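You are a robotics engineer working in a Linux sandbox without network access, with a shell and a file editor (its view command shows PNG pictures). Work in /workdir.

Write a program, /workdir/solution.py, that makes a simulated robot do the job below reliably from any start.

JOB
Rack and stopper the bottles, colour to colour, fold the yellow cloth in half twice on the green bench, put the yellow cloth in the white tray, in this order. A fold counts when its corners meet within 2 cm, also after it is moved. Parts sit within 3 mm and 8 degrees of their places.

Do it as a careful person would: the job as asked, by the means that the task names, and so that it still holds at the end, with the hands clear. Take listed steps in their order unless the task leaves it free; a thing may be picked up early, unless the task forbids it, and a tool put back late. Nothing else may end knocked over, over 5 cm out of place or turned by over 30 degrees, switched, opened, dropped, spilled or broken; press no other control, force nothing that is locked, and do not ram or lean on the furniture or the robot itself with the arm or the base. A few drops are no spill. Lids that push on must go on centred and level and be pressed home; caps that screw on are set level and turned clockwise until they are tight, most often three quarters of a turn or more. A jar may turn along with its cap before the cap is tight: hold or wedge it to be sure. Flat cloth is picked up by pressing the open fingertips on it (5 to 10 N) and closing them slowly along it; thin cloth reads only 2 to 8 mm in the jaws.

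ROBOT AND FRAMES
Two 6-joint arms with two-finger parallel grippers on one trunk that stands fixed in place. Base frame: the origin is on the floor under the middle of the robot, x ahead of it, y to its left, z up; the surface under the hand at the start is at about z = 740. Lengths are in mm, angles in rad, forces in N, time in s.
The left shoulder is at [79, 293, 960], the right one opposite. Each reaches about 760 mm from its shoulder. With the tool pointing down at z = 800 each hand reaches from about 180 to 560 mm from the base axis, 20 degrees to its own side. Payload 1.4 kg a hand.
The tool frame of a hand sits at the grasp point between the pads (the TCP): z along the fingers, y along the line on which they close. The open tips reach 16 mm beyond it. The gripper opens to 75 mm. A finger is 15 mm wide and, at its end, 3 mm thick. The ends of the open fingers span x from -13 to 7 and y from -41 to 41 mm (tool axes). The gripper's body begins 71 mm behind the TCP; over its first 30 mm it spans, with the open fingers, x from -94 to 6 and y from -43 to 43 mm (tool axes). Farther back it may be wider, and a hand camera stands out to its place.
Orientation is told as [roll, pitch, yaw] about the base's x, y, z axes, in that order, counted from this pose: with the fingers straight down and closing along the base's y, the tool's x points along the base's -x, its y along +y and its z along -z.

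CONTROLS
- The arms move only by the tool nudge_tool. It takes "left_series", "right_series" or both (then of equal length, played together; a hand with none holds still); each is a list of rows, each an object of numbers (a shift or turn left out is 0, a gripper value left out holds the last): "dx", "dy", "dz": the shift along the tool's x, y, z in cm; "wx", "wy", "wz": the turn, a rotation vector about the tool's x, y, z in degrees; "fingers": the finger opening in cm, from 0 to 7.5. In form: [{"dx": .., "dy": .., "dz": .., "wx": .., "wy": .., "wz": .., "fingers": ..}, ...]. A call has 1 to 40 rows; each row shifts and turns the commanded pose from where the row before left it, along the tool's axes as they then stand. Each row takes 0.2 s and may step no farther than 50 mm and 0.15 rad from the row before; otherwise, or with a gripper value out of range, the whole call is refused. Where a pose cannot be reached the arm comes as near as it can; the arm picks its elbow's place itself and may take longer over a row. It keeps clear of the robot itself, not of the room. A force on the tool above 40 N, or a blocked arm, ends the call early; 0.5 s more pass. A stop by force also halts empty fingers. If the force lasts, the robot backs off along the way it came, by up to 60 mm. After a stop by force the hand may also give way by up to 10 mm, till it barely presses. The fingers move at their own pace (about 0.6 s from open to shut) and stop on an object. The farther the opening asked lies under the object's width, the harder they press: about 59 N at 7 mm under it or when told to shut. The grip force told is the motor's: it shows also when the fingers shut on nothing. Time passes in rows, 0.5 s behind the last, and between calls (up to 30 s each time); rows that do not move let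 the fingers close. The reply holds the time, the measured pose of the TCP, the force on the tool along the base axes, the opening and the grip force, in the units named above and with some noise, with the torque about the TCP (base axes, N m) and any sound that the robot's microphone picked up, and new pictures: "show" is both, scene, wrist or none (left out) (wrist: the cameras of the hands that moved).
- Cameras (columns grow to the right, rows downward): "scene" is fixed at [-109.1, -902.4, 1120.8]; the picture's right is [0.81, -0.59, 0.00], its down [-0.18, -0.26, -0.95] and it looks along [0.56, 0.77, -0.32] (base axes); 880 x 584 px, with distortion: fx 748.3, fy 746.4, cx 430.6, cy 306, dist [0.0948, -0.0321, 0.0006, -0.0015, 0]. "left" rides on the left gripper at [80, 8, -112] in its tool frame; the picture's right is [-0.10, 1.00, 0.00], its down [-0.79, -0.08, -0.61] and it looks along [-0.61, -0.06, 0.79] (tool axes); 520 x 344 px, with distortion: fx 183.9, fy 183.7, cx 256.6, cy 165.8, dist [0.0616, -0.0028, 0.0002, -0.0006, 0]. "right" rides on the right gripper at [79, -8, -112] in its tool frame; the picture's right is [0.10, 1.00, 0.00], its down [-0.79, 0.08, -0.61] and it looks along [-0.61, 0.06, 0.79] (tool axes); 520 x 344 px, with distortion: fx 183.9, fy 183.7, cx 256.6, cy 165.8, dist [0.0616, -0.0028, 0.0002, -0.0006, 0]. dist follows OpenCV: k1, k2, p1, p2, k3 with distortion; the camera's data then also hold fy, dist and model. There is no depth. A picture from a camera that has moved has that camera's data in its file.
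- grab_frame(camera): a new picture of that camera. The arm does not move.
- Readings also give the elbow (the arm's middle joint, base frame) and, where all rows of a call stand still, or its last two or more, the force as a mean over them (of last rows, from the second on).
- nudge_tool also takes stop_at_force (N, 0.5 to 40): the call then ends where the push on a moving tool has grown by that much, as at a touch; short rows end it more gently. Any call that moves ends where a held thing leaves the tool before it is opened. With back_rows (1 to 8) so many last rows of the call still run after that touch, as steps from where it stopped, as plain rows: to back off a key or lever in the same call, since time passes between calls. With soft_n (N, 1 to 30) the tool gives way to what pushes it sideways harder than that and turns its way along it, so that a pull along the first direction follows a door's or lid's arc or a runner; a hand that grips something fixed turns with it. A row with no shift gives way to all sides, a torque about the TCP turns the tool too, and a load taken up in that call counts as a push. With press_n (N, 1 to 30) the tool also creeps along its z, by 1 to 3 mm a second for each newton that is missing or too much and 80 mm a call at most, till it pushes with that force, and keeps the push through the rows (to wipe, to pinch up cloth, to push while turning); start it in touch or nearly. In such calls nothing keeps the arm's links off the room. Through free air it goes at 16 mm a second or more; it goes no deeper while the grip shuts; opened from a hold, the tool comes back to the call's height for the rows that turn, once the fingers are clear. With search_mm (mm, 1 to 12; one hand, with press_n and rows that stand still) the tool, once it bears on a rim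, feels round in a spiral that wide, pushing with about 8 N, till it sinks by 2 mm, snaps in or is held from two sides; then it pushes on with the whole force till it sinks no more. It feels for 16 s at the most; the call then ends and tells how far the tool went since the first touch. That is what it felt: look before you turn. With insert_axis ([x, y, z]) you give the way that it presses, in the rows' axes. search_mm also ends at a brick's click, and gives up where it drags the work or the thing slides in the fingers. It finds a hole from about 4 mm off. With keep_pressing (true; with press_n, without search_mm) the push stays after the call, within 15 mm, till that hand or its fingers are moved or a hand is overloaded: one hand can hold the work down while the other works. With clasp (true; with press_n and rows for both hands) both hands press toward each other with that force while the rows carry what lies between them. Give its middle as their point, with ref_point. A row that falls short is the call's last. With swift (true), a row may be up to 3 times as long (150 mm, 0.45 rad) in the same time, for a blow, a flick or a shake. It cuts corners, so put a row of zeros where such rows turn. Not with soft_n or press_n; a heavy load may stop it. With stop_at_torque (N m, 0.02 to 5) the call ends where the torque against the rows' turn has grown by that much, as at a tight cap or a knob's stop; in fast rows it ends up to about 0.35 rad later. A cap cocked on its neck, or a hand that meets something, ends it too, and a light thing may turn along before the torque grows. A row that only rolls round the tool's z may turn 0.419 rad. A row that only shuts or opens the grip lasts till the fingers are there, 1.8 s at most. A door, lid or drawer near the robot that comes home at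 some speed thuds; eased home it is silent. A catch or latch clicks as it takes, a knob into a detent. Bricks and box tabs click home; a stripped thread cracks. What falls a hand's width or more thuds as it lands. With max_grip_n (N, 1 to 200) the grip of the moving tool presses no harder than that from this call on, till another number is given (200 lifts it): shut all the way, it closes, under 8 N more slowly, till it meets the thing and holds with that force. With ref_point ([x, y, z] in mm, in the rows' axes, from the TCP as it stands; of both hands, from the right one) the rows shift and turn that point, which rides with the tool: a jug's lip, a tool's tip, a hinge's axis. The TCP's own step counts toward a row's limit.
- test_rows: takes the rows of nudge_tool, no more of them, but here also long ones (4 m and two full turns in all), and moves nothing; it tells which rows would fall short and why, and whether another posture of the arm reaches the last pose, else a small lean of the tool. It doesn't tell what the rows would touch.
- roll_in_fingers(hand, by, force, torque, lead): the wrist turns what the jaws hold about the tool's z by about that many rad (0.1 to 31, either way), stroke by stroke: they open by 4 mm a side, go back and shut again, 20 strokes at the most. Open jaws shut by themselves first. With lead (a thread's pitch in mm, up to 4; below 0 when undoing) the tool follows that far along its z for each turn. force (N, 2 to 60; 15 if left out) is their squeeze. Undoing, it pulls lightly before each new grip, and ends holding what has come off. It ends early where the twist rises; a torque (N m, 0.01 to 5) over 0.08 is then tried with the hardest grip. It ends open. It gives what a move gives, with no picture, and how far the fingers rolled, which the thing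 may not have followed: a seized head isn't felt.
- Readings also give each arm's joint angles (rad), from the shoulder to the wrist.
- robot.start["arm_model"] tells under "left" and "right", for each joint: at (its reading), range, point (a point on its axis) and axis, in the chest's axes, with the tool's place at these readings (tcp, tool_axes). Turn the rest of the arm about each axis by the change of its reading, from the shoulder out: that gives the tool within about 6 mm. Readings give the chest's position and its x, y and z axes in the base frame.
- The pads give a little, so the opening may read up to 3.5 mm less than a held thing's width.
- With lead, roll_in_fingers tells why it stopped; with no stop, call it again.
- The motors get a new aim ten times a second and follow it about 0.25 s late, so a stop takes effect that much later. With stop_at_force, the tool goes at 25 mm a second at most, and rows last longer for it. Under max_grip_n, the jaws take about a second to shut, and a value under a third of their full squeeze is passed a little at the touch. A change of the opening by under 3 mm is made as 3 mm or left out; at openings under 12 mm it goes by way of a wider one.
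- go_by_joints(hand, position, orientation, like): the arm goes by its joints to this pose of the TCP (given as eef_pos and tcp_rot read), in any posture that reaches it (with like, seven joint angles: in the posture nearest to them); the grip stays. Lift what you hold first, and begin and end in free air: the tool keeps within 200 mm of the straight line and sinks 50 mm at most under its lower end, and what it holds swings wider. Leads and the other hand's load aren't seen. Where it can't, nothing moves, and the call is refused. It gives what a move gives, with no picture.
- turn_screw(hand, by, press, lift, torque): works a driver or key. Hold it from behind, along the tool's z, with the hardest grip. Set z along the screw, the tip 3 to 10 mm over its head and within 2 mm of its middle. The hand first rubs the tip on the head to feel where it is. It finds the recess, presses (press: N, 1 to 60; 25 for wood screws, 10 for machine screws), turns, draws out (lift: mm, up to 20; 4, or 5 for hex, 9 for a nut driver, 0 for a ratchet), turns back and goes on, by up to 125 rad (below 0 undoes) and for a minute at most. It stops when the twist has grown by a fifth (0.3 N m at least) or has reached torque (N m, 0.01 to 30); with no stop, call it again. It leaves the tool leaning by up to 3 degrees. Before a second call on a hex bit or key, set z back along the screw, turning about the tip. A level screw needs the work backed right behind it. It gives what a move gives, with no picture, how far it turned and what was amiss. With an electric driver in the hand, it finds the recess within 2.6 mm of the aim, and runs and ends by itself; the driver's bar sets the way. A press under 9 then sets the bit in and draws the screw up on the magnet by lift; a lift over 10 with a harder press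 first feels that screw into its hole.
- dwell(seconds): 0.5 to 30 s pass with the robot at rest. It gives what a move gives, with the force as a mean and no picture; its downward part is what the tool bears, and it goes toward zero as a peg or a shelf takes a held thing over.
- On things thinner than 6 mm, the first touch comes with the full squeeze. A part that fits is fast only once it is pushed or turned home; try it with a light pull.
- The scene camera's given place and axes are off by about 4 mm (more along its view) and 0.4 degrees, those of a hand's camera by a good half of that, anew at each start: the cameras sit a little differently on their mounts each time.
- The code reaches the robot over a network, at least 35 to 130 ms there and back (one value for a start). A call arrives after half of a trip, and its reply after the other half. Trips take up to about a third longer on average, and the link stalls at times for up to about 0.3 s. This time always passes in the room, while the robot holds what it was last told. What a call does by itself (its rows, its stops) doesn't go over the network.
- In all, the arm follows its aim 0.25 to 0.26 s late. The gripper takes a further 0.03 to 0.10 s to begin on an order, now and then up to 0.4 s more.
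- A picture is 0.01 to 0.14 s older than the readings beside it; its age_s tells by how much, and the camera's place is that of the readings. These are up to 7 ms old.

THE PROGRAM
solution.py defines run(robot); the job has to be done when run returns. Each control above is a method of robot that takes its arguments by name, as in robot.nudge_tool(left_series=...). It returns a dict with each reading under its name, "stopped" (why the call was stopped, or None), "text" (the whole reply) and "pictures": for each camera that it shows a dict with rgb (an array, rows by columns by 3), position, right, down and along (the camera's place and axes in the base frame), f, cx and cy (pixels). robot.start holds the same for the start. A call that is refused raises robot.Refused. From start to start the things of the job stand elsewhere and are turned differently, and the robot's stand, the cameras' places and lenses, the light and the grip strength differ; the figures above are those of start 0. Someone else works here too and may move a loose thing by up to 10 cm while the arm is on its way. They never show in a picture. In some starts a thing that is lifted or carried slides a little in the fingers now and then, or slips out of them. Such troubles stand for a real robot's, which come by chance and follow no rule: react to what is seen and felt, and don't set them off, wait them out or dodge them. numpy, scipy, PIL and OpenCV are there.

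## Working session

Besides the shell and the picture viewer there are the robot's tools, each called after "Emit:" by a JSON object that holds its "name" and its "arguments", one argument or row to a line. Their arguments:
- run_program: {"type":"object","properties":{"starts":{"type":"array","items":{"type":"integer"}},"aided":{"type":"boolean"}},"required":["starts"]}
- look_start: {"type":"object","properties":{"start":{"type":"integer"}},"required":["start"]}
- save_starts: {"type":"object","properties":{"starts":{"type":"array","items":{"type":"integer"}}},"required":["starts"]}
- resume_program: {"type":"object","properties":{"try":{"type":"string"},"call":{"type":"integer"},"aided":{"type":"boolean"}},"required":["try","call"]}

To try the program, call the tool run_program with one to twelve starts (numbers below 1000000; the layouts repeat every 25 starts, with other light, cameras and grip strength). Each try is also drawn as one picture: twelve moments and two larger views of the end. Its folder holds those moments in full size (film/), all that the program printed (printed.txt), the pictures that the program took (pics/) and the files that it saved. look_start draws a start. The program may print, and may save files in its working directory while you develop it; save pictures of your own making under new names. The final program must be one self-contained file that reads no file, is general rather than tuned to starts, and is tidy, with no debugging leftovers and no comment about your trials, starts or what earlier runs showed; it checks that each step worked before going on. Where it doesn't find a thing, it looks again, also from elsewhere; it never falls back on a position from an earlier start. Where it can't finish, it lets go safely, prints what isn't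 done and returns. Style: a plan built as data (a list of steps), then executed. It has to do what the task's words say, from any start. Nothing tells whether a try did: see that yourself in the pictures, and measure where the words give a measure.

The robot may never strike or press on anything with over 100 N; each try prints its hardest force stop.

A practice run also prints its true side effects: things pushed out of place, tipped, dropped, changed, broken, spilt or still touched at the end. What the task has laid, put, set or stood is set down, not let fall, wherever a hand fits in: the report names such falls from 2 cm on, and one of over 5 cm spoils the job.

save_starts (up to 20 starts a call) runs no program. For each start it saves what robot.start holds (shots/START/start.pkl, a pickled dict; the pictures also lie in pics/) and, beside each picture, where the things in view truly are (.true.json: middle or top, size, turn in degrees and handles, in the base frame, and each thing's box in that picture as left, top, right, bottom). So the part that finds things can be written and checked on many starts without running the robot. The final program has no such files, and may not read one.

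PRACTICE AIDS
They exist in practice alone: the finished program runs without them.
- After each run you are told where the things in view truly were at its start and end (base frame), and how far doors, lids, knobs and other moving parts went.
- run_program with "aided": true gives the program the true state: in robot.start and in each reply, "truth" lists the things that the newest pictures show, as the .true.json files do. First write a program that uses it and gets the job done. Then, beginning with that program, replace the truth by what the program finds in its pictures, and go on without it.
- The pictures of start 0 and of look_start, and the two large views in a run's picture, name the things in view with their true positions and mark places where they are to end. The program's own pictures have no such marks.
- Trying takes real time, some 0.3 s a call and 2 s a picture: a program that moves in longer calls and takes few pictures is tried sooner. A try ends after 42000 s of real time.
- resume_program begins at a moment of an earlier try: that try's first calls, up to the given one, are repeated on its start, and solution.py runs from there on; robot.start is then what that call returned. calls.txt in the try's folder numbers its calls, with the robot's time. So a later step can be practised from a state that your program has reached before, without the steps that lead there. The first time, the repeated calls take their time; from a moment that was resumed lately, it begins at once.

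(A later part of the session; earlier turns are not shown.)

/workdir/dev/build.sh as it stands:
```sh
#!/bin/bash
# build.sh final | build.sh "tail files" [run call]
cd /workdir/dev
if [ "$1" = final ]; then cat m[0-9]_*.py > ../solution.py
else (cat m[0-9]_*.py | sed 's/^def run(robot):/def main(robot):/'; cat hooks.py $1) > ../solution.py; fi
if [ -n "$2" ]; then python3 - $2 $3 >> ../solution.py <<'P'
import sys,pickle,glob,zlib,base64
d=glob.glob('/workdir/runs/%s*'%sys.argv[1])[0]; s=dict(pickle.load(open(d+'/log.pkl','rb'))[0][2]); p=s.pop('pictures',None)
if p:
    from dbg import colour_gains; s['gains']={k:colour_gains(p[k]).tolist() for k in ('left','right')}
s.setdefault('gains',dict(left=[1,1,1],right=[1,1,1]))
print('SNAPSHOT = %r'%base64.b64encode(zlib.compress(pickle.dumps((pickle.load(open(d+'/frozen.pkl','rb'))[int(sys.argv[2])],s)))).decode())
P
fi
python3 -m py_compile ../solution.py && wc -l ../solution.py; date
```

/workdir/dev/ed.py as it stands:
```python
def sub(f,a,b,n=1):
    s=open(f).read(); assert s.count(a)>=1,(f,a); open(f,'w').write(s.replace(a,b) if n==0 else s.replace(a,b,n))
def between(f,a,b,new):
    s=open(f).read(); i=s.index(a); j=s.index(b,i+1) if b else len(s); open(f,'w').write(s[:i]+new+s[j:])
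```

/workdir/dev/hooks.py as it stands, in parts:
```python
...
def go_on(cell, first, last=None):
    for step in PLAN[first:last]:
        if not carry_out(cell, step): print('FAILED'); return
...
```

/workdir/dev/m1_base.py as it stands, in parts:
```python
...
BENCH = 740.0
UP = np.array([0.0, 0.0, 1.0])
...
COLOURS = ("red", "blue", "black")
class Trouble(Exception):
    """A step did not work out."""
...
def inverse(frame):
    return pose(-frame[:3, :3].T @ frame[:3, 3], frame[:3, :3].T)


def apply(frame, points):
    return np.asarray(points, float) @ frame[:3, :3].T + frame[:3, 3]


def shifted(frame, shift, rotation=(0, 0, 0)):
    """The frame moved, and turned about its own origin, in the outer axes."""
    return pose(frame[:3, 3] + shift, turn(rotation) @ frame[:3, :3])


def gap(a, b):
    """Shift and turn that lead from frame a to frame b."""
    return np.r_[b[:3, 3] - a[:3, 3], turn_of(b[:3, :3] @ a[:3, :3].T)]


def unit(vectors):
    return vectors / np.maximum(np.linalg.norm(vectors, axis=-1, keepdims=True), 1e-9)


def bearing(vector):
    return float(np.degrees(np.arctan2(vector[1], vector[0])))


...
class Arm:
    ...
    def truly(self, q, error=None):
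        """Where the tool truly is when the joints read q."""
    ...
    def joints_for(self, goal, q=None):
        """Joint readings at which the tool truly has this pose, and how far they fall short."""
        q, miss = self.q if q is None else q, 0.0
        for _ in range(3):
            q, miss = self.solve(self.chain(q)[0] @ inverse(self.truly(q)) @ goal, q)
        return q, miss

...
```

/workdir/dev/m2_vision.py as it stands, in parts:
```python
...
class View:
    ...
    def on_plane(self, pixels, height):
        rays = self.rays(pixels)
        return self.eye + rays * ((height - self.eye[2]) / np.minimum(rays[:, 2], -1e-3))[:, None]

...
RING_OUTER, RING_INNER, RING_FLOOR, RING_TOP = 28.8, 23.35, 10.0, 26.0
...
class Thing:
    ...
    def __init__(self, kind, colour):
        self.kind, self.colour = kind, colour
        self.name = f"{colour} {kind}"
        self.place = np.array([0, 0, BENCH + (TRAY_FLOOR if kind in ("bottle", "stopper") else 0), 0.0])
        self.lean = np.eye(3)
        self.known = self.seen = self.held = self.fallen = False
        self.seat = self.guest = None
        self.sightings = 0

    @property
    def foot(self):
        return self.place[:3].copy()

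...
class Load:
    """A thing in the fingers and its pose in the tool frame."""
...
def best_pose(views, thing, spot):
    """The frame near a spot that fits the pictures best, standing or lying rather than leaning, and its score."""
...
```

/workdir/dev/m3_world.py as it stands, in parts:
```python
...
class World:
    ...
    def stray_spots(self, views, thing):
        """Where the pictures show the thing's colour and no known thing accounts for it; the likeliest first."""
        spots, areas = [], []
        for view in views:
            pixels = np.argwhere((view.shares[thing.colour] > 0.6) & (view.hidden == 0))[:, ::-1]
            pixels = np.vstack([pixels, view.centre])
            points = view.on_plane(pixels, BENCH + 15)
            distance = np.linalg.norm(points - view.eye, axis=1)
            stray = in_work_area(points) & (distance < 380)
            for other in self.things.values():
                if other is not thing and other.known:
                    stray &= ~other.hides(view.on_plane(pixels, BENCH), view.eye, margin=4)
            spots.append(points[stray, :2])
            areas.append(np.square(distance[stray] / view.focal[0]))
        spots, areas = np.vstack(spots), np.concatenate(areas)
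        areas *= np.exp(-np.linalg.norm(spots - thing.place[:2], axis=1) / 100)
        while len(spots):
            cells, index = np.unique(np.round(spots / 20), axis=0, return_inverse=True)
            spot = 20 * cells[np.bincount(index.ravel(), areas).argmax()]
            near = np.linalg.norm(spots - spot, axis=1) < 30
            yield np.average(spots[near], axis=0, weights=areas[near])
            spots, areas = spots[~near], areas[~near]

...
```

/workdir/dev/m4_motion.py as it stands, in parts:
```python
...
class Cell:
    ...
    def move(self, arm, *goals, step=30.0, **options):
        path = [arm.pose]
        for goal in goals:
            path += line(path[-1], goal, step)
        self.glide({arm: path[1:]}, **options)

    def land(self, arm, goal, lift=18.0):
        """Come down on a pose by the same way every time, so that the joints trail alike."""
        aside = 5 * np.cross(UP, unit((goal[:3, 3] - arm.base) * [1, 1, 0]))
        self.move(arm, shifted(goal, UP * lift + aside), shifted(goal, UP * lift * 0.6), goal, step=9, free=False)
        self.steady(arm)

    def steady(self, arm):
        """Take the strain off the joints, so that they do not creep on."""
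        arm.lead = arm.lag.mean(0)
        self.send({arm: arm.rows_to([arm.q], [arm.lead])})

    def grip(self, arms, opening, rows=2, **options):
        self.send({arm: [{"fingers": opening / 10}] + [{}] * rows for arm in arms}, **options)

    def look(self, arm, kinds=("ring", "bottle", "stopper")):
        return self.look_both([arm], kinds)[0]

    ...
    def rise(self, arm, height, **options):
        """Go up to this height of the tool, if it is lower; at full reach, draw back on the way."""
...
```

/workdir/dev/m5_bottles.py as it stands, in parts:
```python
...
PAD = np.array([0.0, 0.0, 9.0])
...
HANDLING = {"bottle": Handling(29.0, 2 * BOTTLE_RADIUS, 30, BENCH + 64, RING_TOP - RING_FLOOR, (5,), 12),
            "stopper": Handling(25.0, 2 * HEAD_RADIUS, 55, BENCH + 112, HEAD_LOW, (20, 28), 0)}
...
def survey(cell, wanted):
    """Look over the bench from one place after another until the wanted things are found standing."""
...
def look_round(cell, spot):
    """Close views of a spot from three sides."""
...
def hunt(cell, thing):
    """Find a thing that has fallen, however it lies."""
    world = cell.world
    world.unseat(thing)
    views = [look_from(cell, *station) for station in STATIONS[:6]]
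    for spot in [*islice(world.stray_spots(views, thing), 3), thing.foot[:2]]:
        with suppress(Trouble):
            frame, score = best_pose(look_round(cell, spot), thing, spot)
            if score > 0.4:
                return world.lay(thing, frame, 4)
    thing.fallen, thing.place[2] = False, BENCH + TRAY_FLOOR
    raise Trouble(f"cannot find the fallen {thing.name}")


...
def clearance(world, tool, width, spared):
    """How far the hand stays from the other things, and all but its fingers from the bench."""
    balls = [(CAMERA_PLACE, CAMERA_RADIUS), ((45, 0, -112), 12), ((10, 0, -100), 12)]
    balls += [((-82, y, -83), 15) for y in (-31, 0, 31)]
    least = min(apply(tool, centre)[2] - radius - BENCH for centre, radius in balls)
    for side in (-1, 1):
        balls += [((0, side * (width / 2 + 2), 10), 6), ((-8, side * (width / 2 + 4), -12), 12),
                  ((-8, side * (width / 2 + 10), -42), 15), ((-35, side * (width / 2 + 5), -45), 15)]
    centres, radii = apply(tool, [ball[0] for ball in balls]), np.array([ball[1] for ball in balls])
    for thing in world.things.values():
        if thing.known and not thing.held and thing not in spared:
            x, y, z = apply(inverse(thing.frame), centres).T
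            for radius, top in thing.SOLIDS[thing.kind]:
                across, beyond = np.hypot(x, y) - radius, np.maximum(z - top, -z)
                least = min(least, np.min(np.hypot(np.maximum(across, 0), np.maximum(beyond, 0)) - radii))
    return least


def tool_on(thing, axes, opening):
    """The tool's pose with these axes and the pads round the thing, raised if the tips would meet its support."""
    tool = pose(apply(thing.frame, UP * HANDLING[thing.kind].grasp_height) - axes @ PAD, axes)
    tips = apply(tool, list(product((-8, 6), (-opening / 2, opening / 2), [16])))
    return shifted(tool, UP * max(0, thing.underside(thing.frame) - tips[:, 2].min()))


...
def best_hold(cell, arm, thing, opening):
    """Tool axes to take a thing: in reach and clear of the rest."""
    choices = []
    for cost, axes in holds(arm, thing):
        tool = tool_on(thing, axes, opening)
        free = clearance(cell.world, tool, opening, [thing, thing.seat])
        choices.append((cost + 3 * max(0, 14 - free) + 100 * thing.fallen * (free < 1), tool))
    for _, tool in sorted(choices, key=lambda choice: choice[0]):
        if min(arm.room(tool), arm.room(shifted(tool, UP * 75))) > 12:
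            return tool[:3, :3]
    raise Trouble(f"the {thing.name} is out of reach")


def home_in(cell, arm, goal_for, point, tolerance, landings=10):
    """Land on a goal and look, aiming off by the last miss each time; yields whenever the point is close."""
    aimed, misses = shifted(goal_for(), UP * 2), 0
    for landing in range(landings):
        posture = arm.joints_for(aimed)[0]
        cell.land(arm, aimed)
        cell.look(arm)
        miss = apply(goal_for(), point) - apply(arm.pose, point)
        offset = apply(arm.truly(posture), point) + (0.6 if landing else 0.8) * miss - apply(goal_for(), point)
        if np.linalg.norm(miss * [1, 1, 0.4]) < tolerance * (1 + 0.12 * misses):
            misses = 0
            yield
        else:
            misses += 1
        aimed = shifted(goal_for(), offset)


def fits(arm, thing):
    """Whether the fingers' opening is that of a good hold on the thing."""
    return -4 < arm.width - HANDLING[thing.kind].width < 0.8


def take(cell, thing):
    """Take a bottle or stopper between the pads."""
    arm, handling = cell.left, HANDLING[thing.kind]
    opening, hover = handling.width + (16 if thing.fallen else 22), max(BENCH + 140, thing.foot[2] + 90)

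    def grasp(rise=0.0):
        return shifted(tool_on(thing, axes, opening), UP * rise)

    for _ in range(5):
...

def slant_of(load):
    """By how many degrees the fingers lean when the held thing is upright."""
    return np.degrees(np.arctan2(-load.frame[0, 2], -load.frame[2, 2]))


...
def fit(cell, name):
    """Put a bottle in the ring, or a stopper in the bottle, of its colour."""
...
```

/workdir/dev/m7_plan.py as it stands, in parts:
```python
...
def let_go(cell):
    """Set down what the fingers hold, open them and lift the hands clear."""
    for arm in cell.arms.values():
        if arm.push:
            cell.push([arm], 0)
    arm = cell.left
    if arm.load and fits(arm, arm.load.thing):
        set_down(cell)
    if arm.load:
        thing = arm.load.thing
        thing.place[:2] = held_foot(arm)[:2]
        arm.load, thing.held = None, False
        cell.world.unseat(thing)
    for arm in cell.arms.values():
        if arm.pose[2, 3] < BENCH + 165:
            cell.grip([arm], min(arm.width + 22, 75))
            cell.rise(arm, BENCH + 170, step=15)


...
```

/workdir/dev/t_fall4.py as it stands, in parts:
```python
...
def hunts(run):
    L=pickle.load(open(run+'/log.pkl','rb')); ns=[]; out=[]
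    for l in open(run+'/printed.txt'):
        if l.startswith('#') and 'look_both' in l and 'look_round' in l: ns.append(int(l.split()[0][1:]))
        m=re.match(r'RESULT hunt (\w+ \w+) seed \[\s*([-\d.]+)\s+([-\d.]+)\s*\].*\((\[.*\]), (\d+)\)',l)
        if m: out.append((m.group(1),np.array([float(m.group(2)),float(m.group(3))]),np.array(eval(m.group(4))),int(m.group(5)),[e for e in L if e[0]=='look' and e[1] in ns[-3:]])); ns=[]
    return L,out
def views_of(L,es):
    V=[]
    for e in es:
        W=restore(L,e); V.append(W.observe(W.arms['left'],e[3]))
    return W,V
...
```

```bash
cd /workdir/dev; python3 - <<'P'
from ed import *
sub('m2_vision.py','''        self.sightings = 0

''','''        self.sightings = 0
        self.failed_holds = []

''')
sub('m3_world.py','''            points = view.on_plane(pixels, BENCH + 15)''','''            points = view.on_plane(pixels, BENCH + 1.7 * thing.SOLIDS[thing.kind][0][0])''')
sub('m4_motion.py','''    def land(self, arm, goal, lift=18.0):
        """Come down on a pose by the same way every time, so that the joints trail alike."""
        aside = 5 * np.cross(UP, unit((goal[:3, 3] - arm.base) * [1, 1, 0]))
        self.move(arm, shifted(goal, UP * lift + aside), shifted(goal, UP * lift * 0.6), goal, step=9, free=False)
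        self.steady(arm)
''','''    def land(self, arm, goal, step):
        """Come down on a pose by the same way every time, so that the joints trail alike; returns the upward force."""
        aside = 5 * np.cross(UP, unit((goal[:3, 3] - arm.base) * [1, 1, 0]))
        self.move(arm, shifted(goal, UP * 18 + aside), shifted(goal, UP * 10.8), goal, step=step, free=False)
        force = arm.force[2]
        self.steady(arm)
        return force
''')
f='m5_bottles.py'
sub(f,'''            frame, score = best_pose(look_round(cell, spot), thing, spot)
            if score > 0.4:
''','''            close = look_round(cell, spot)
            thing.place[:2] = spot
            frame, score = max((best_pose(close, thing, seed)
                                for seed in [spot, *islice(world.stray_spots(close, thing), 1)]), key=lambda fit: fit[1])
            if score > 0.4:
''')
sub(f,'''all but its fingers from the bench."""''','''all but its fingers from the rack's plate and the bench."""''')
sub(f,'''    balls += [((-82, y, -83), 15) for y in (-31, 0, 31)]
    least = min(apply(tool, centre)[2] - radius - BENCH for centre, radius in balls)''','''    balls += [((-82, y, -83), 17) for y in (-31, 0, 31)]
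    least = min(apply(tool, centre)[2] - radius for centre, radius in balls) - BENCH - RING_FLOOR''')
sub(f,'''    """Tool axes to take a thing: in reach and clear of the rest."""''','''    """Tool axes to take a thing: in reach, clear of the rest and unlike those that failed."""''')
sub(f,'''        choices.append((cost + 3 * max(0, 14 - free) + 100 * thing.fallen * (free < 1), tool))''',
'''        cost += sum(30 for failed in thing.failed_holds if np.linalg.norm(gap(tool, failed) * [1, 1, 1, 60, 60, 60]) < 20)
        choices.append((cost + 3 * max(0, 14 - free) + 100 * thing.fallen * (free < 1), tool))''')
between(f,'def home_in(','def fits(','''def home_in(cell, arm, goal_for, point, tolerance, landings=10, step=9.0):
    """Land on a goal and look, aiming off by the last miss each time; yields whenever the point is close."""
    aimed, misses = shifted(goal_for(), UP * 2), 0
    for landing in range(landings):
        posture = arm.joints_for(aimed)[0]
        force = cell.land(arm, aimed, step)
        cell.look(arm)
        miss = apply(goal_for(), point) - apply(arm.pose, point)
        offset = apply(arm.truly(posture), point) + (0.6 if landing else 0.8) * miss - apply(goal_for(), point)
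        if offset[2] < -15 or miss[2] < -6 and force > 9:
            raise Trouble("something is in the hand's way")
        if np.linalg.norm(miss * [1, 1, 0.4]) < tolerance * (1 + 0.12 * misses):
            misses = 0
            yield
        else:
            misses += 1
        aimed = shifted(goal_for(), offset)


''')
between(f,'def take(','def slant_of(','''def get_over(cell, thing, opening):
    """Bring the open fingers over the thing, wherever it has got to; returns the tool's axes."""
    arm, hover = cell.left, max(BENCH + 140, thing.foot[2] + 90)
    for _ in range(5):
        axes, aimed = best_hold(cell, arm, thing, opening), thing.foot
        hold = tool_on(thing, axes, opening)
        cell.rise(arm, hover)
        cell.move(arm, shifted(hold, 25 * unit(axes[:, 0] * [1, 1, 0]) + UP * (hover - hold[2, 3])), fingers=opening)
        cell.look(arm)
        if not (thing.seen or thing.fallen):
            thing.failed_holds.append(hold)
            survey(cell, [thing])
        elif np.linalg.norm(thing.foot - aimed) < 8:
            aimed, hold = thing.foot, tool_on(thing, axes, opening)
            cell.move(arm, shifted(hold, UP * (55 if thing.kind == "bottle" else 35)), step=20)
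            cell.look(arm)
            if thing.fallen or thing.seen and np.linalg.norm(thing.foot - aimed) < 4:
                return axes
            if not thing.seen:
                thing.failed_holds.append(hold)
    raise Trouble(f"cannot get over the {thing.name}")


def take(cell, thing):
    """Take a bottle or stopper between the pads; over a fallen one the fingers are first lined up."""
    arm, handling = cell.left, HANDLING[thing.kind]
    opening, rises = (handling.width + 16, [handling.width / 2, -2]) if thing.fallen else (handling.width + 22, [0])
    axes, aimed = get_over(cell, thing, opening), thing.foot
    thing.failed_holds.append(tool_on(thing, axes, opening))

    def goal():
        if np.linalg.norm(thing.foot - aimed) > 9:
            raise Trouble(f"the {thing.name} has moved")
        return shifted(tool_on(thing, axes, opening), UP * rises[0])

    for _ in home_in(cell, arm, goal, PAD, 2.5 if thing.fallen else 1.7, step=4.5 if thing.fallen else 9):
        if len(rises) > 1:
            rises.pop(0)
        elif thing.seen or thing.fallen:
            break
    else:
        raise Trouble(f"cannot set the fingers round the {thing.name}")
    cell.grip([arm], 0, rows=5, max_grip_n=handling.squeeze)
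    if not fits(arm, thing):
        thing.fallen = thing.seat is None
        raise Trouble(f"the fingers read {arm.width:.0f} mm on the {thing.name}")
    frame = inverse(arm.pose) @ thing.frame
    frame[1, 3] -= apply(frame, UP * handling.grasp_height)[1]
    arm.load, thing.held, thing.failed_holds = Load(thing, frame), True, []
    cell.look(arm)


''')
sub('m7_plan.py','''            cell.grip([arm], min(arm.width + 22, 75))
''','''            if arm.width < 52:
                cell.grip([arm], arm.width + 20)
''')
P
cat > t_fall5.py <<'P'
from t_fall4 import *
from itertools import islice
for run in sorted(glob.glob('/workdir/runs/132*')):
    L,H=hunts(run)
    for name,seed,c,tilt,es in H[:1]:
        W,V=views_of(L,es); th=W[name]; th.place[:2]=seed; t0=time.time()
        for sd in [seed,*islice(W.stray_spots(V,th),1)]:
            F,sc=best_pose(V,th,sd); mid=apply(F,[0,0,th.SOLIDS[th.kind][1][1]/2])
            print(run[-3:],name,'score %.2f'%sc,'tilt %.0f / %d'%(np.degrees(np.arccos(F[2,2])),tilt),'dir %.0f'%bearing(F[:3,2]),'err',(mid-c).round(1),'seed off band',(sd-apply(F,[0,0,25])[:2]).round(),'%.0f'%(time.time()-t0),flush=True)
P
python3 t_fall5.py
```

```text
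200 red bottle score 0.52 tilt 99 / 106 dir -4 err [ 8.8 -1.8 -6.1] seed off band [30. -1.] 18
200 red bottle score 0.73 tilt 105 / 106 dir -4 err [ 3.7 -1.6  0.4] seed off band [8. 1.] 35
201 blue bottle score 0.80 tilt 72 / 64 dir 156 err [ 1.8 -0.7 -1.6] seed off band [21. -8.] 16
201 blue bottle score 0.80 tilt 72 / 64 dir 156 err [ 2.1 -0.7 -1.6] seed off band [ 7. -7.] 31
202 red bottle score 0.84 tilt 90 / 87 dir 150 err [-0.1 -0.9  0. ] seed off band [16. -3.] 15
202 red bottle score 0.84 tilt 90 / 87 dir 150 err [-0.6 -1.1  1. ] seed off band [ 2. -2.] 29
203 blue bottle score 0.72 tilt 112 / 116 dir 42 err [1.7 1.7 0.8] seed off band [12. 15.] 15
203 blue bottle score 0.72 tilt 112 / 116 dir 42 err [1.8 1.5 0.8] seed off band [ 2. 11.] 30
204 red bottle score 0.48 tilt 2 / 7 dir 0 err [ 1.4  1.  -1. ] seed off band [ 0. -3.] 14
204 red bottle score 0.48 tilt 2 / 7 dir 0 err [ 1.5  1.  -1. ] seed off band [-17.   9.] 28
205 blue bottle score 0.56 tilt 2 / 5 dir 90 err [ 1.   0.4 -0. ] seed off band [ 0. -1.] 14
205 blue bottle score 0.56 tilt 0 / 5 dir 0 err [ 0.9 -0.   1. ] seed off band [-17.  -4.] 28
206 blue bottle score 0.78 tilt 102 / 106 dir 51 err [1.7 3.6 0.2] seed off band [ 9. 18.] 15
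206 blue bottle score 0.78 tilt 102 / 106 dir 51 err [2.5 3.2 0.2] seed off band [-1. 10.] 31
208 blue bottle score 0.51 tilt 100 / 65 dir 178 err [ 13.2  -1.6 -12.4] seed off band [ 30. -26.] 15
208 blue bottle score 0.78 tilt 72 / 65 dir -173 err [2.2 1.4 0.4] seed off band [18. 25.] 31
```

```bash
cd /workdir/dev; python3 - <<'P'
from ed import *
between('d2.py',"    k = int(rng.integers(2))",None,'''    k = int(rng.integers(2)); kind = ' stopper' if rng.uniform() < 0.3 else ' bottle'
    DROP[COLOURS[k] + kind] = rng.uniform(0.15, 0.95); print('RESULT drop', DROP)
    go_on(cell, 1 + k, 2 + k)
    if kind == ' stopper': go_on(cell, 4 + k, 5 + k)
''')
P
./build.sh d2.py
```

```text
2097 ../solution.py
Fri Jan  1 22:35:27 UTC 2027
```

Emit:
{"name": "run_program", "arguments": {
  "starts": [200,203,204,206,225,226,227,232,234,235,237,238],
  "aided": true
}}

```text
start 200: the program ran to its end; ended at 344 s after 151 calls; force stops 0; side effects: red bottle on the floor; picture: runs/133_start200/film.png
truly, at the start (base frame, mm): bottle rack middle [440.0, 160.0, 753.0], turned -90.0 degrees; red density bottle middle [638.0, 95.0, 783.0], turned -90.0 degrees; red stopper middle [569.0, 167.0, 765.0], turned -90.0 degrees; blue density bottle middle [639.0, 239.0, 783.0], turned -90.0 degrees; blue stopper middle [568.0, 95.0, 765.0], turned -90.0 degrees; black density bottle middle [639.0, 167.0, 783.0], turned -90.0 degrees; black stopper middle [569.0, 239.0, 765.0], turned -90.0 degrees; yellow cloth middle [514.0, -160.0, 741.0], its own corners [[367.0, -326.0, 741.0], [664.0, -329.0, 742.0], [662.0, 10.0, 741.0], [364.0, 6.0, 746.0]], 100% lying open; green bench top [520.0, -160.0, 740.0], turned -90.0 degrees; cloth tray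 top [510.0, -490.0, 744.0], turned -90.0 degrees; white tray middle [510.0, -490.0, 752.0], turned -90.0 degrees
truly, at the end (base frame, mm): bottle rack middle [440.0, 160.0, 753.0], turned -90.0 degrees; red stopper middle [569.0, 167.0, 765.0], turned -90.0 degrees; blue density bottle middle [639.0, 239.0, 783.0], turned -90.0 degrees; blue stopper middle [568.0, 95.0, 765.0], turned -90.0 degrees; black density bottle middle [639.0, 167.0, 783.0], turned -90.0 degrees; black stopper middle [569.0, 239.0, 765.0], turned -90.0 degrees; yellow cloth middle [514.0, -160.0, 741.0], its own corners [[367.0, -326.0, 741.0], [664.0, -329.0, 742.0], [662.0, 10.0, 741.0], [364.0, 6.0, 746.0]], 100% lying open; green bench top [520.0, -160.0, 740.0], turned -90.0 degrees; cloth tray top [510.0, -490.0, 744.0], turned -90.0 degrees; bottle tray middle [609.0, 167.0, 748.0], turned -90.0 degrees; white tray middle [510.0, -490.0, 752.0], turned -90.0 degrees

start 203: the program ran to its end; ended at 668 s after 261 calls; force stops 0; side effects: none; picture: runs/133_start203/film.png
truly, at the start (base frame, mm): bottle rack middle [440.0, 210.0, 753.0], turned -90.0 degrees; red density bottle middle [641.0, 131.0, 783.0], turned -86.0 degrees; red stopper middle [566.0, 198.0, 765.0], turned -86.0 degrees; blue density bottle middle [631.0, 275.0, 783.0], turned -86.0 degrees; blue stopper middle [571.0, 126.0, 765.0], turned -86.0 degrees; black density bottle middle [636.0, 203.0, 783.0], turned -86.0 degrees; black stopper middle [561.0, 270.0, 765.0], turned -86.0 degrees; yellow cloth middle [514.0, -110.0, 741.0], its own corners [[367.0, -276.0, 741.0], [664.0, -279.0, 742.0], [662.0, 60.0, 741.0], [364.0, 56.0, 746.0]], 100% lying open; green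 bench top [520.0, -110.0, 740.0], turned -90.0 degrees; cloth tray top [510.0, -440.0, 744.0], turned -90.0 degrees; white tray middle [510.0, -440.0, 752.0], turned -90.0 degrees
truly, at the end (base frame, mm): bottle rack middle [380.0, 207.0, 753.0], turned -87.0 degrees; red density bottle middle [641.0, 131.0, 783.0], turned -86.0 degrees; red stopper middle [566.0, 198.0, 765.0], turned -86.0 degrees; blue density bottle middle [277.0, 209.0, 763.0], turned 67.0 degrees; blue stopper middle [571.0, 126.0, 765.0], turned -86.0 degrees; black density bottle middle [636.0, 203.0, 783.0], turned -86.0 degrees; black stopper middle [561.0, 270.0, 765.0], turned -86.0 degrees; yellow cloth middle [514.0, -110.0, 741.0], its own corners [[367.0, -276.0, 741.0], [664.0, -279.0, 742.0], [662.0, 60.0, 741.0], [364.0, 56.0, 746.0]], 100% lying open; green bench top [520.0, -110.0, 740.0], turned -90.0 degrees; cloth tray top [510.0, -440.0, 744.0], turned -90.0 degrees; white tray middle [510.0, -440.0, 752.0], turned -90.0 degrees; bottle tray middle [606.0, 201.0, 748.0], turned -86.0 degrees

start 204: the program ran to its end; ended at 409 s after 171 calls; force stops 0; side effects: red bottle on the floor; picture: runs/133_start204/film.png
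truly, at the start (base frame, mm): bottle rack middle [440.0, 260.0, 753.0], turned -90.0 degrees; red density bottle middle [624.0, 176.0, 783.0], turned -89.0 degrees; red stopper middle [553.0, 247.0, 765.0], turned -89.0 degrees; blue density bottle middle [622.0, 320.0, 783.0], turned -89.0 degrees; blue stopper middle [554.0, 175.0, 765.0], turned -89.0 degrees; black density bottle middle [623.0, 248.0, 783.0], turned -89.0 degrees; black stopper middle [552.0, 319.0, 765.0], turned -89.0 degrees; yellow cloth middle [514.0, -60.0, 741.0], its own corners [[367.0, -226.0, 741.0], [664.0, -229.0, 742.0], [662.0, 110.0, 741.0], [364.0, 106.0, 746.0]], 100% lying open; green bench top [520.0, -60.0, 740.0], turned -90.0 degrees; cloth tray top [510.0, -390.0, 744.0], turned -90.0 degrees
truly, at the end (base frame, mm): bottle rack middle [440.0, 260.0, 753.0], turned -90.0 degrees; red stopper middle [570.0, 240.0, 765.0], turned -90.0 degrees; blue density bottle middle [636.0, 315.0, 783.0], turned -88.0 degrees; blue stopper middle [573.0, 168.0, 765.0], turned -83.0 degrees; black density bottle middle [637.0, 243.0, 783.0], turned -88.0 degrees; black stopper middle [567.0, 312.0, 765.0], turned -77.0 degrees; yellow cloth middle [514.0, -60.0, 741.0], its own corners [[367.0, -226.0, 741.0], [664.0, -229.0, 742.0], [662.0, 110.0, 741.0], [364.0, 106.0, 746.0]], 100% lying open; green bench top [520.0, -60.0, 740.0], turned -90.0 degrees; cloth tray top [510.0, -390.0, 744.0], turned -90.0 degrees; white tray middle [510.0, -390.0, 752.0], turned -90.0 degrees; bottle tray middle [610.0, 241.0, 748.0], turned -88.0 degrees; density bottle leaflet middle [788.0, -33.0, 873.0], turned -89.0 degrees

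start 206: the program ran to its end; ended at 350 s after 119 calls; force stops 0; side effects: none; picture: runs/133_start206/film.png
truly, at the start (base frame, mm): bottle rack middle [440.0, 310.0, 753.0], turned -90.0 degrees; red density bottle middle [626.0, 231.0, 783.0], turned -89.0 degrees; red stopper middle [555.0, 303.0, 765.0], turned -89.0 degrees; blue density bottle middle [624.0, 375.0, 783.0], turned -89.0 degrees; blue stopper middle [556.0, 231.0, 765.0], turned -89.0 degrees; black density bottle middle [625.0, 303.0, 783.0], turned -89.0 degrees; black stopper middle [554.0, 375.0, 765.0], turned -89.0 degrees; yellow cloth middle [514.0, -10.0, 741.0], its own corners [[367.0, -176.0, 741.0], [664.0, -179.0, 742.0], [662.0, 160.0, 741.0], [364.0, 156.0, 746.0]], 100% lying open; green bench top [520.0, -10.0, 740.0], turned -90.0 degrees; cloth tray top [510.0, -340.0, 744.0], turned -90.0 degrees; bottle tray middle [595.0, 303.0, 748.0], turned -89.0 degrees; white tray middle [510.0, -340.0, 752.0], turned -90.0 degrees
truly, at the end (base frame, mm): bottle rack middle [440.0, 310.0, 753.0], turned -90.0 degrees; red density bottle middle [626.0, 232.0, 783.0], turned -89.0 degrees; red stopper middle [555.0, 303.0, 765.0], turned -85.0 degrees; blue density bottle middle [586.0, 311.0, 767.0], turned -158.0 degrees; blue stopper middle [556.0, 231.0, 765.0], turned -89.0 degrees; black density bottle middle [629.0, 303.0, 783.0], turned -88.0 degrees; black stopper middle [553.0, 377.0, 765.0], turned -91.0 degrees; yellow cloth middle [514.0, -10.0, 741.0], its own corners [[367.0, -176.0, 741.0], [664.0, -179.0, 742.0], [662.0, 160.0, 741.0], [364.0, 156.0, 746.0]], 100% lying open; green bench top [520.0, -10.0, 740.0], turned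 -90.0 degrees; cloth tray top [510.0, -340.0, 744.0], turned -90.0 degrees; bottle tray middle [595.0, 303.0, 748.0], turned -89.0 degrees; white tray middle [510.0, -340.0, 752.0], turned -90.0 degrees; density bottle leaflet middle [794.0, 33.0, 873.0], turned -89.0 degrees

start 225: the program ran to its end; ended at 365 s after 173 calls; force stops 0; side effects: none; picture: runs/133_start225/film.png
truly, at the start (base frame, mm): bottle rack middle [440.0, 160.0, 753.0], turned -90.0 degrees; red density bottle middle [638.0, 95.0, 783.0], turned -90.0 degrees; red stopper middle [569.0, 167.0, 765.0], turned -90.0 degrees; blue density bottle middle [639.0, 239.0, 783.0], turned -90.0 degrees; blue stopper middle [568.0, 95.0, 765.0], turned -90.0 degrees; black density bottle middle [639.0, 167.0, 783.0], turned -90.0 degrees; black stopper middle [569.0, 239.0, 765.0], turned -90.0 degrees; yellow cloth middle [514.0, -160.0, 741.0], its own corners [[367.0, -326.0, 741.0], [664.0, -329.0, 742.0], [662.0, 10.0, 741.0], [364.0, 6.0, 746.0]], 100% lying open; green bench top [520.0, -160.0, 740.0], turned -90.0 degrees; cloth tray top [510.0, -490.0, 744.0], turned -90.0 degrees
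truly, at the end (base frame, mm): bottle rack middle [440.0, 160.0, 753.0], turned -90.0 degrees; red density bottle middle [640.0, 95.0, 783.0], turned -90.0 degrees; red stopper middle [569.0, 166.0, 765.0], turned -90.0 degrees; blue density bottle middle [444.0, 160.0, 789.0], turned -75.0 degrees; blue stopper middle [443.0, 159.0, 837.0], turned 177.0 degrees; black density bottle middle [639.0, 167.0, 783.0], turned -90.0 degrees; black stopper middle [569.0, 238.0, 765.0], turned -90.0 degrees; yellow cloth middle [514.0, -160.0, 741.0], its own corners [[367.0, -326.0, 741.0], [664.0, -329.0, 742.0], [662.0, 10.0, 741.0], [364.0, 6.0, 746.0]], 100% lying open; green bench top [520.0, -160.0, 740.0], turned -90.0 degrees; cloth tray top [510.0, -490.0, 744.0], turned -90.0 degrees; bottle tray middle [610.0, 167.0, 748.0], turned -90.0 degrees; white tray middle [510.0, -490.0, 752.0], turned -90.0 degrees

start 226: the program ran to its end; ended at 156 s after 77 calls; force stops 0; side effects: none; picture: runs/133_start226/film.png
truly, at the start (base frame, mm): bottle rack middle [440.0, 310.0, 753.0], turned -90.0 degrees; red density bottle middle [626.0, 237.0, 783.0], turned -90.0 degrees; red stopper middle [556.0, 309.0, 765.0], turned -90.0 degrees; blue density bottle middle [626.0, 381.0, 783.0], turned -90.0 degrees; blue stopper middle [556.0, 237.0, 765.0], turned -90.0 degrees; black density bottle middle [626.0, 309.0, 783.0], turned -90.0 degrees; black stopper middle [556.0, 381.0, 765.0], turned -90.0 degrees; yellow cloth middle [514.0, -10.0, 741.0], its own corners [[367.0, -176.0, 741.0], [664.0, -179.0, 742.0], [662.0, 160.0, 741.0], [364.0, 156.0, 746.0]], 100% lying open; green bench top [520.0, -10.0, 740.0], turned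 -90.0 degrees; cloth tray top [510.0, -340.0, 744.0], turned -90.0 degrees; bottle tray middle [596.0, 309.0, 748.0], turned -90.0 degrees; white tray middle [510.0, -340.0, 752.0], turned -90.0 degrees
truly, at the end (base frame, mm): bottle rack middle [440.0, 310.0, 753.0], turned -90.0 degrees; red density bottle middle [626.0, 237.0, 783.0], turned -90.0 degrees; red stopper middle [556.0, 309.0, 765.0], turned -90.0 degrees; blue density bottle middle [444.0, 310.0, 789.0], turned -23.0 degrees; blue stopper middle [556.0, 237.0, 765.0], turned -90.0 degrees; black density bottle middle [626.0, 309.0, 783.0], turned -90.0 degrees; black stopper middle [554.0, 382.0, 765.0], turned -88.0 degrees; yellow cloth middle [514.0, -10.0, 741.0], its own corners [[367.0, -176.0, 741.0], [664.0, -179.0, 742.0], [662.0, 160.0, 741.0], [364.0, 156.0, 746.0]], 100% lying open; green bench top [520.0, -10.0, 740.0], turned -90.0 degrees; cloth tray top [510.0, -340.0, 744.0], turned -90.0 degrees; bottle tray middle [596.0, 309.0, 748.0], turned -90.0 degrees; white tray middle [510.0, -340.0, 752.0], turned -90.0 degrees

start 227: the program ran to its end; ended at 312 s after 141 calls; force stops 0; side effects: none; picture: runs/133_start227/film.png
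truly, at the start (base frame, mm): bottle rack middle [440.0, 260.0, 753.0], turned -90.0 degrees; red density bottle middle [637.0, 177.0, 783.0], turned -90.0 degrees; red stopper middle [568.0, 249.0, 765.0], turned -90.0 degrees; blue density bottle middle [638.0, 321.0, 783.0], turned -90.0 degrees; blue stopper middle [567.0, 177.0, 765.0], turned -90.0 degrees; black density bottle middle [638.0, 249.0, 783.0], turned -90.0 degrees; black stopper middle [568.0, 321.0, 765.0], turned -90.0 degrees; yellow cloth middle [514.0, -60.0, 741.0], its own corners [[367.0, -226.0, 741.0], [664.0, -229.0, 742.0], [662.0, 110.0, 741.0], [364.0, 106.0, 746.0]], 100% lying open; green bench top [520.0, -60.0, 740.0], turned -90.0 degrees; cloth tray top [510.0, -390.0, 744.0], turned -90.0 degrees; white tray middle [510.0, -390.0, 752.0], turned -90.0 degrees
truly, at the end (base frame, mm): bottle rack middle [443.0, 261.0, 753.0], turned -89.0 degrees; red density bottle middle [637.0, 177.0, 783.0], turned -90.0 degrees; red stopper middle [567.0, 249.0, 765.0], turned -77.0 degrees; blue density bottle middle [447.0, 261.0, 789.0], turned 30.0 degrees; blue stopper middle [567.0, 177.0, 765.0], turned -90.0 degrees; black density bottle middle [638.0, 249.0, 783.0], turned -90.0 degrees; black stopper middle [568.0, 321.0, 765.0], turned -90.0 degrees; yellow cloth middle [514.0, -60.0, 741.0], its own corners [[367.0, -226.0, 741.0], [664.0, -229.0, 742.0], [662.0, 110.0, 741.0], [364.0, 106.0, 746.0]], 100% lying open; green bench top [520.0, -60.0, 740.0], turned -90.0 degrees; cloth tray top [510.0, -390.0, 744.0], turned -90.0 degrees; bottle tray middle [608.0, 249.0, 748.0], turned -90.0 degrees; white tray middle [510.0, -390.0, 752.0], turned -90.0 degrees

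start 232: the program ran to its end; ended at 717 s after 323 calls; force stops 0; side effects: none; picture: runs/133_start232/film.png
truly, at the start (base frame, mm): bottle rack middle [440.0, 360.0, 753.0], turned -90.0 degrees; red density bottle middle [622.0, 281.0, 783.0], turned -92.0 degrees; red stopper middle [554.0, 355.0, 765.0], turned -92.0 degrees; blue density bottle middle [626.0, 425.0, 783.0], turned -92.0 degrees; blue stopper middle [552.0, 284.0, 765.0], turned -92.0 degrees; black density bottle middle [624.0, 353.0, 783.0], turned -92.0 degrees; black stopper middle [556.0, 427.0, 765.0], turned -92.0 degrees; yellow cloth middle [514.0, 40.0, 741.0], its own corners [[367.0, -126.0, 741.0], [664.0, -129.0, 742.0], [662.0, 210.0, 741.0], [364.0, 206.0, 746.0]], 100% lying open; green bench top [520.0, 40.0, 740.0], turned -90.0 degrees; cloth tray top [510.0, -290.0, 744.0], turned -90.0 degrees; bottle tray middle [594.0, 354.0, 748.0], turned -92.0 degrees; white tray middle [510.0, -290.0, 752.0], turned -90.0 degrees
truly, at the end (base frame, mm): bottle rack middle [438.0, 360.0, 753.0], turned -91.0 degrees; red density bottle middle [634.0, 288.0, 783.0], turned -91.0 degrees; red stopper middle [568.0, 362.0, 765.0], turned -90.0 degrees; blue density bottle middle [443.0, 361.0, 789.0], turned -51.0 degrees; blue stopper middle [442.0, 361.0, 837.0], turned -1.0 degrees; black density bottle middle [636.0, 360.0, 783.0], turned -91.0 degrees; black stopper middle [568.0, 434.0, 765.0], turned -91.0 degrees; yellow cloth middle [514.0, 40.0, 741.0], its own corners [[367.0, -126.0, 741.0], [664.0, -129.0, 742.0], [662.0, 210.0, 741.0], [364.0, 206.0, 746.0]], 100% lying open; green bench top [520.0, 40.0, 740.0], turned -90.0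 degrees; cloth tray top [510.0, -290.0, 744.0], turned -90.0 degrees; bottle tray middle [608.0, 362.0, 748.0], turned -90.0 degrees; white tray middle [510.0, -290.0, 752.0], turned -90.0 degrees

start 234: the program ran to its end; ended at 176 s after 89 calls; force stops 0; side effects: none; picture: runs/133_start234/film.png
truly, at the start (base frame, mm): bottle rack middle [440.0, 310.0, 753.0], turned -90.0 degrees; red density bottle middle [639.0, 221.0, 783.0], turned -87.0 degrees; red stopper middle [565.0, 289.0, 765.0], turned -87.0 degrees; blue density bottle middle [631.0, 365.0, 783.0], turned -87.0 degrees; blue stopper middle [569.0, 217.0, 765.0], turned -87.0 degrees; black density bottle middle [635.0, 293.0, 783.0], turned -87.0 degrees; black stopper middle [561.0, 361.0, 765.0], turned -87.0 degrees; yellow cloth middle [514.0, -10.0, 741.0], its own corners [[367.0, -176.0, 741.0], [664.0, -179.0, 742.0], [662.0, 160.0, 741.0], [364.0, 156.0, 746.0]], 100% lying open; green bench top [520.0, -10.0, 740.0], turned -90.0 degrees; cloth tray top [510.0, -340.0, 744.0], turned -90.0 degrees; white tray middle [510.0, -340.0, 752.0], turned -90.0 degrees
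truly, at the end (base frame, mm): bottle rack middle [440.0, 310.0, 753.0], turned -90.0 degrees; red density bottle middle [639.0, 221.0, 783.0], turned -87.0 degrees; red stopper middle [565.0, 289.0, 765.0], turned -87.0 degrees; blue density bottle middle [444.0, 310.0, 789.0], turned -37.0 degrees; blue stopper middle [569.0, 217.0, 765.0], turned -87.0 degrees; black density bottle middle [635.0, 293.0, 783.0], turned -87.0 degrees; black stopper middle [562.0, 360.0, 765.0], turned -91.0 degrees; yellow cloth middle [514.0, -10.0, 741.0], its own corners [[367.0, -176.0, 741.0], [664.0, -179.0, 742.0], [662.0, 160.0, 741.0], [364.0, 156.0, 746.0]], 100% lying open; green bench top [520.0, -10.0, 740.0], turned -90.0 degrees; cloth tray top [510.0, -340.0, 744.0], turned -90.0 degrees; bottle tray middle [605.0, 291.0, 748.0], turned -87.0 degrees; white tray middle [510.0, -340.0, 752.0], turned -90.0 degrees

start 235: the program ran to its end; ended at 2122 s after 920 calls; force stops 0; side effects: none; picture: runs/133_start235/film.png
truly, at the start (base frame, mm): bottle rack middle [440.0, 260.0, 753.0], turned -90.0 degrees; red density bottle middle [639.0, 187.0, 783.0], turned -89.0 degrees; red stopper middle [567.0, 257.0, 765.0], turned -89.0 degrees; blue density bottle middle [635.0, 331.0, 783.0], turned -89.0 degrees; blue stopper middle [569.0, 185.0, 765.0], turned -89.0 degrees; black density bottle middle [637.0, 259.0, 783.0], turned -89.0 degrees; black stopper middle [565.0, 329.0, 765.0], turned -89.0 degrees; yellow cloth middle [514.0, -60.0, 741.0], its own corners [[367.0, -226.0, 741.0], [664.0, -229.0, 742.0], [662.0, 110.0, 741.0], [364.0, 106.0, 746.0]], 100% lying open; green bench top [520.0, -60.0, 740.0], turned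 -90.0 degrees; cloth tray top [510.0, -390.0, 744.0], turned -90.0 degrees
truly, at the end (base frame, mm): bottle rack middle [440.0, 260.0, 753.0], turned -90.0 degrees; red density bottle middle [445.0, 332.0, 789.0], turned -27.0 degrees; red stopper middle [351.0, 258.0, 748.0], turned 74.0 degrees; blue density bottle middle [635.0, 331.0, 783.0], turned -89.0 degrees; blue stopper middle [569.0, 185.0, 765.0], turned -89.0 degrees; black density bottle middle [637.0, 259.0, 783.0], turned -89.0 degrees; black stopper middle [565.0, 329.0, 765.0], turned -89.0 degrees; yellow cloth middle [514.0, -60.0, 741.0], its own corners [[367.0, -226.0, 741.0], [664.0, -229.0, 742.0], [662.0, 110.0, 741.0], [364.0, 106.0, 746.0]], 100% lying open; green bench top [520.0, -60.0, 740.0], turned -90.0 degrees; cloth tray top [510.0, -390.0, 744.0], turned -90.0 degrees; white tray middle [510.0, -390.0, 752.0], turned -90.0 degrees; bottle tray middle [607.0, 258.0, 748.0], turned -89.0 degrees

start 237: the program ran to its end; ended at 201 s after 102 calls; force stops 0; side effects: none; picture: runs/133_start237/film.png
truly, at the start (base frame, mm): bottle rack middle [440.0, 260.0, 753.0], turned -90.0 degrees; red density bottle middle [644.0, 195.0, 783.0], turned -89.0 degrees; red stopper middle [573.0, 266.0, 765.0], turned -89.0 degrees; blue density bottle middle [642.0, 339.0, 783.0], turned -89.0 degrees; blue stopper middle [574.0, 194.0, 765.0], turned -89.0 degrees; black density bottle middle [643.0, 267.0, 783.0], turned -89.0 degrees; black stopper middle [572.0, 338.0, 765.0], turned -89.0 degrees; yellow cloth middle [514.0, -60.0, 741.0], its own corners [[367.0, -226.0, 741.0], [664.0, -229.0, 742.0], [662.0, 110.0, 741.0], [364.0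, 106.0, 746.0]], 100% lying open; green bench top [520.0, -60.0, 740.0], turned -90.0 degrees; cloth tray top [510.0, -390.0, 744.0], turned -90.0 degrees; white tray middle [510.0, -390.0, 752.0], turned -90.0 degrees
truly, at the end (base frame, mm): bottle rack middle [440.0, 260.0, 753.0], turned -90.0 degrees; red density bottle middle [644.0, 195.0, 783.0], turned -89.0 degrees; red stopper middle [575.0, 266.0, 765.0], turned -88.0 degrees; blue density bottle middle [446.0, 260.0, 789.0], turned -155.0 degrees; blue stopper middle [574.0, 194.0, 765.0], turned -89.0 degrees; black density bottle middle [643.0, 267.0, 783.0], turned -89.0 degrees; black stopper middle [572.0, 338.0, 765.0], turned -89.0 degrees; yellow cloth middle [514.0, -60.0, 741.0], its own corners [[367.0, -226.0, 741.0], [664.0, -229.0, 742.0], [662.0, 110.0, 741.0], [364.0, 106.0, 746.0]], 100% lying open; green bench top [520.0, -60.0, 740.0], turned -90.0 degrees; cloth tray top [510.0, -390.0, 744.0], turned -90.0 degrees; bottle tray middle [613.0, 267.0, 748.0], turned -89.0 degrees; white tray middle [510.0, -390.0, 752.0], turned -90.0 degrees

start 238: the program ran to its end; ended at 456 s after 215 calls; force stops 0; side effects: none; picture: runs/133_start238/film.png
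truly, at the start (base frame, mm): bottle rack middle [440.0, 260.0, 753.0], turned -90.0 degrees; red density bottle middle [637.0, 188.0, 783.0], turned -92.0 degrees; red stopper middle [570.0, 263.0, 765.0], turned -92.0 degrees; blue density bottle middle [643.0, 332.0, 783.0], turned -92.0 degrees; blue stopper middle [567.0, 191.0, 765.0], turned -92.0 degrees; black density bottle middle [640.0, 260.0, 783.0], turned -92.0 degrees; black stopper middle [573.0, 335.0, 765.0], turned -92.0 degrees; yellow cloth middle [514.0, -60.0, 741.0], its own corners [[367.0, -226.0, 741.0], [664.0, -229.0, 742.0], [662.0, 110.0, 741.0], [364.0, 106.0, 746.0]], 100% lying open; green bench top [520.0, -60.0, 740.0], turned -90.0 degrees; cloth tray top [510.0, -390.0, 744.0], turned -90.0 degrees; bottle tray middle [610.0, 261.0, 748.0], turned -92.0 degrees
truly, at the end (base frame, mm): bottle rack middle [440.0, 260.0, 753.0], turned -90.0 degrees; red density bottle middle [444.0, 332.0, 789.0], turned -121.0 degrees; red stopper middle [444.0, 332.0, 837.0], turned 75.0 degrees; blue density bottle middle [649.0, 327.0, 783.0], turned -93.0 degrees; blue stopper middle [572.0, 186.0, 765.0], turned -93.0 degrees; black density bottle middle [645.0, 255.0, 783.0], turned -93.0 degrees; black stopper middle [580.0, 330.0, 765.0], turned -92.0 degrees; yellow cloth middle [514.0, -60.0, 741.0], its own corners [[367.0, -226.0, 741.0], [664.0, -229.0, 742.0], [662.0, 110.0, 741.0], [364.0, 106.0, 746.0]], 100% lying open; green bench top [520.0, -60.0, 740.0], turned -90.0 degrees; cloth tray top [510.0, -390.0, 744.0], turned -90.0 degrees; bottle tray middle [616.0, 255.0, 748.0], turned -93.0 degrees; white tray middle [510.0, -390.0, 752.0], turned -90.0 degrees
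```

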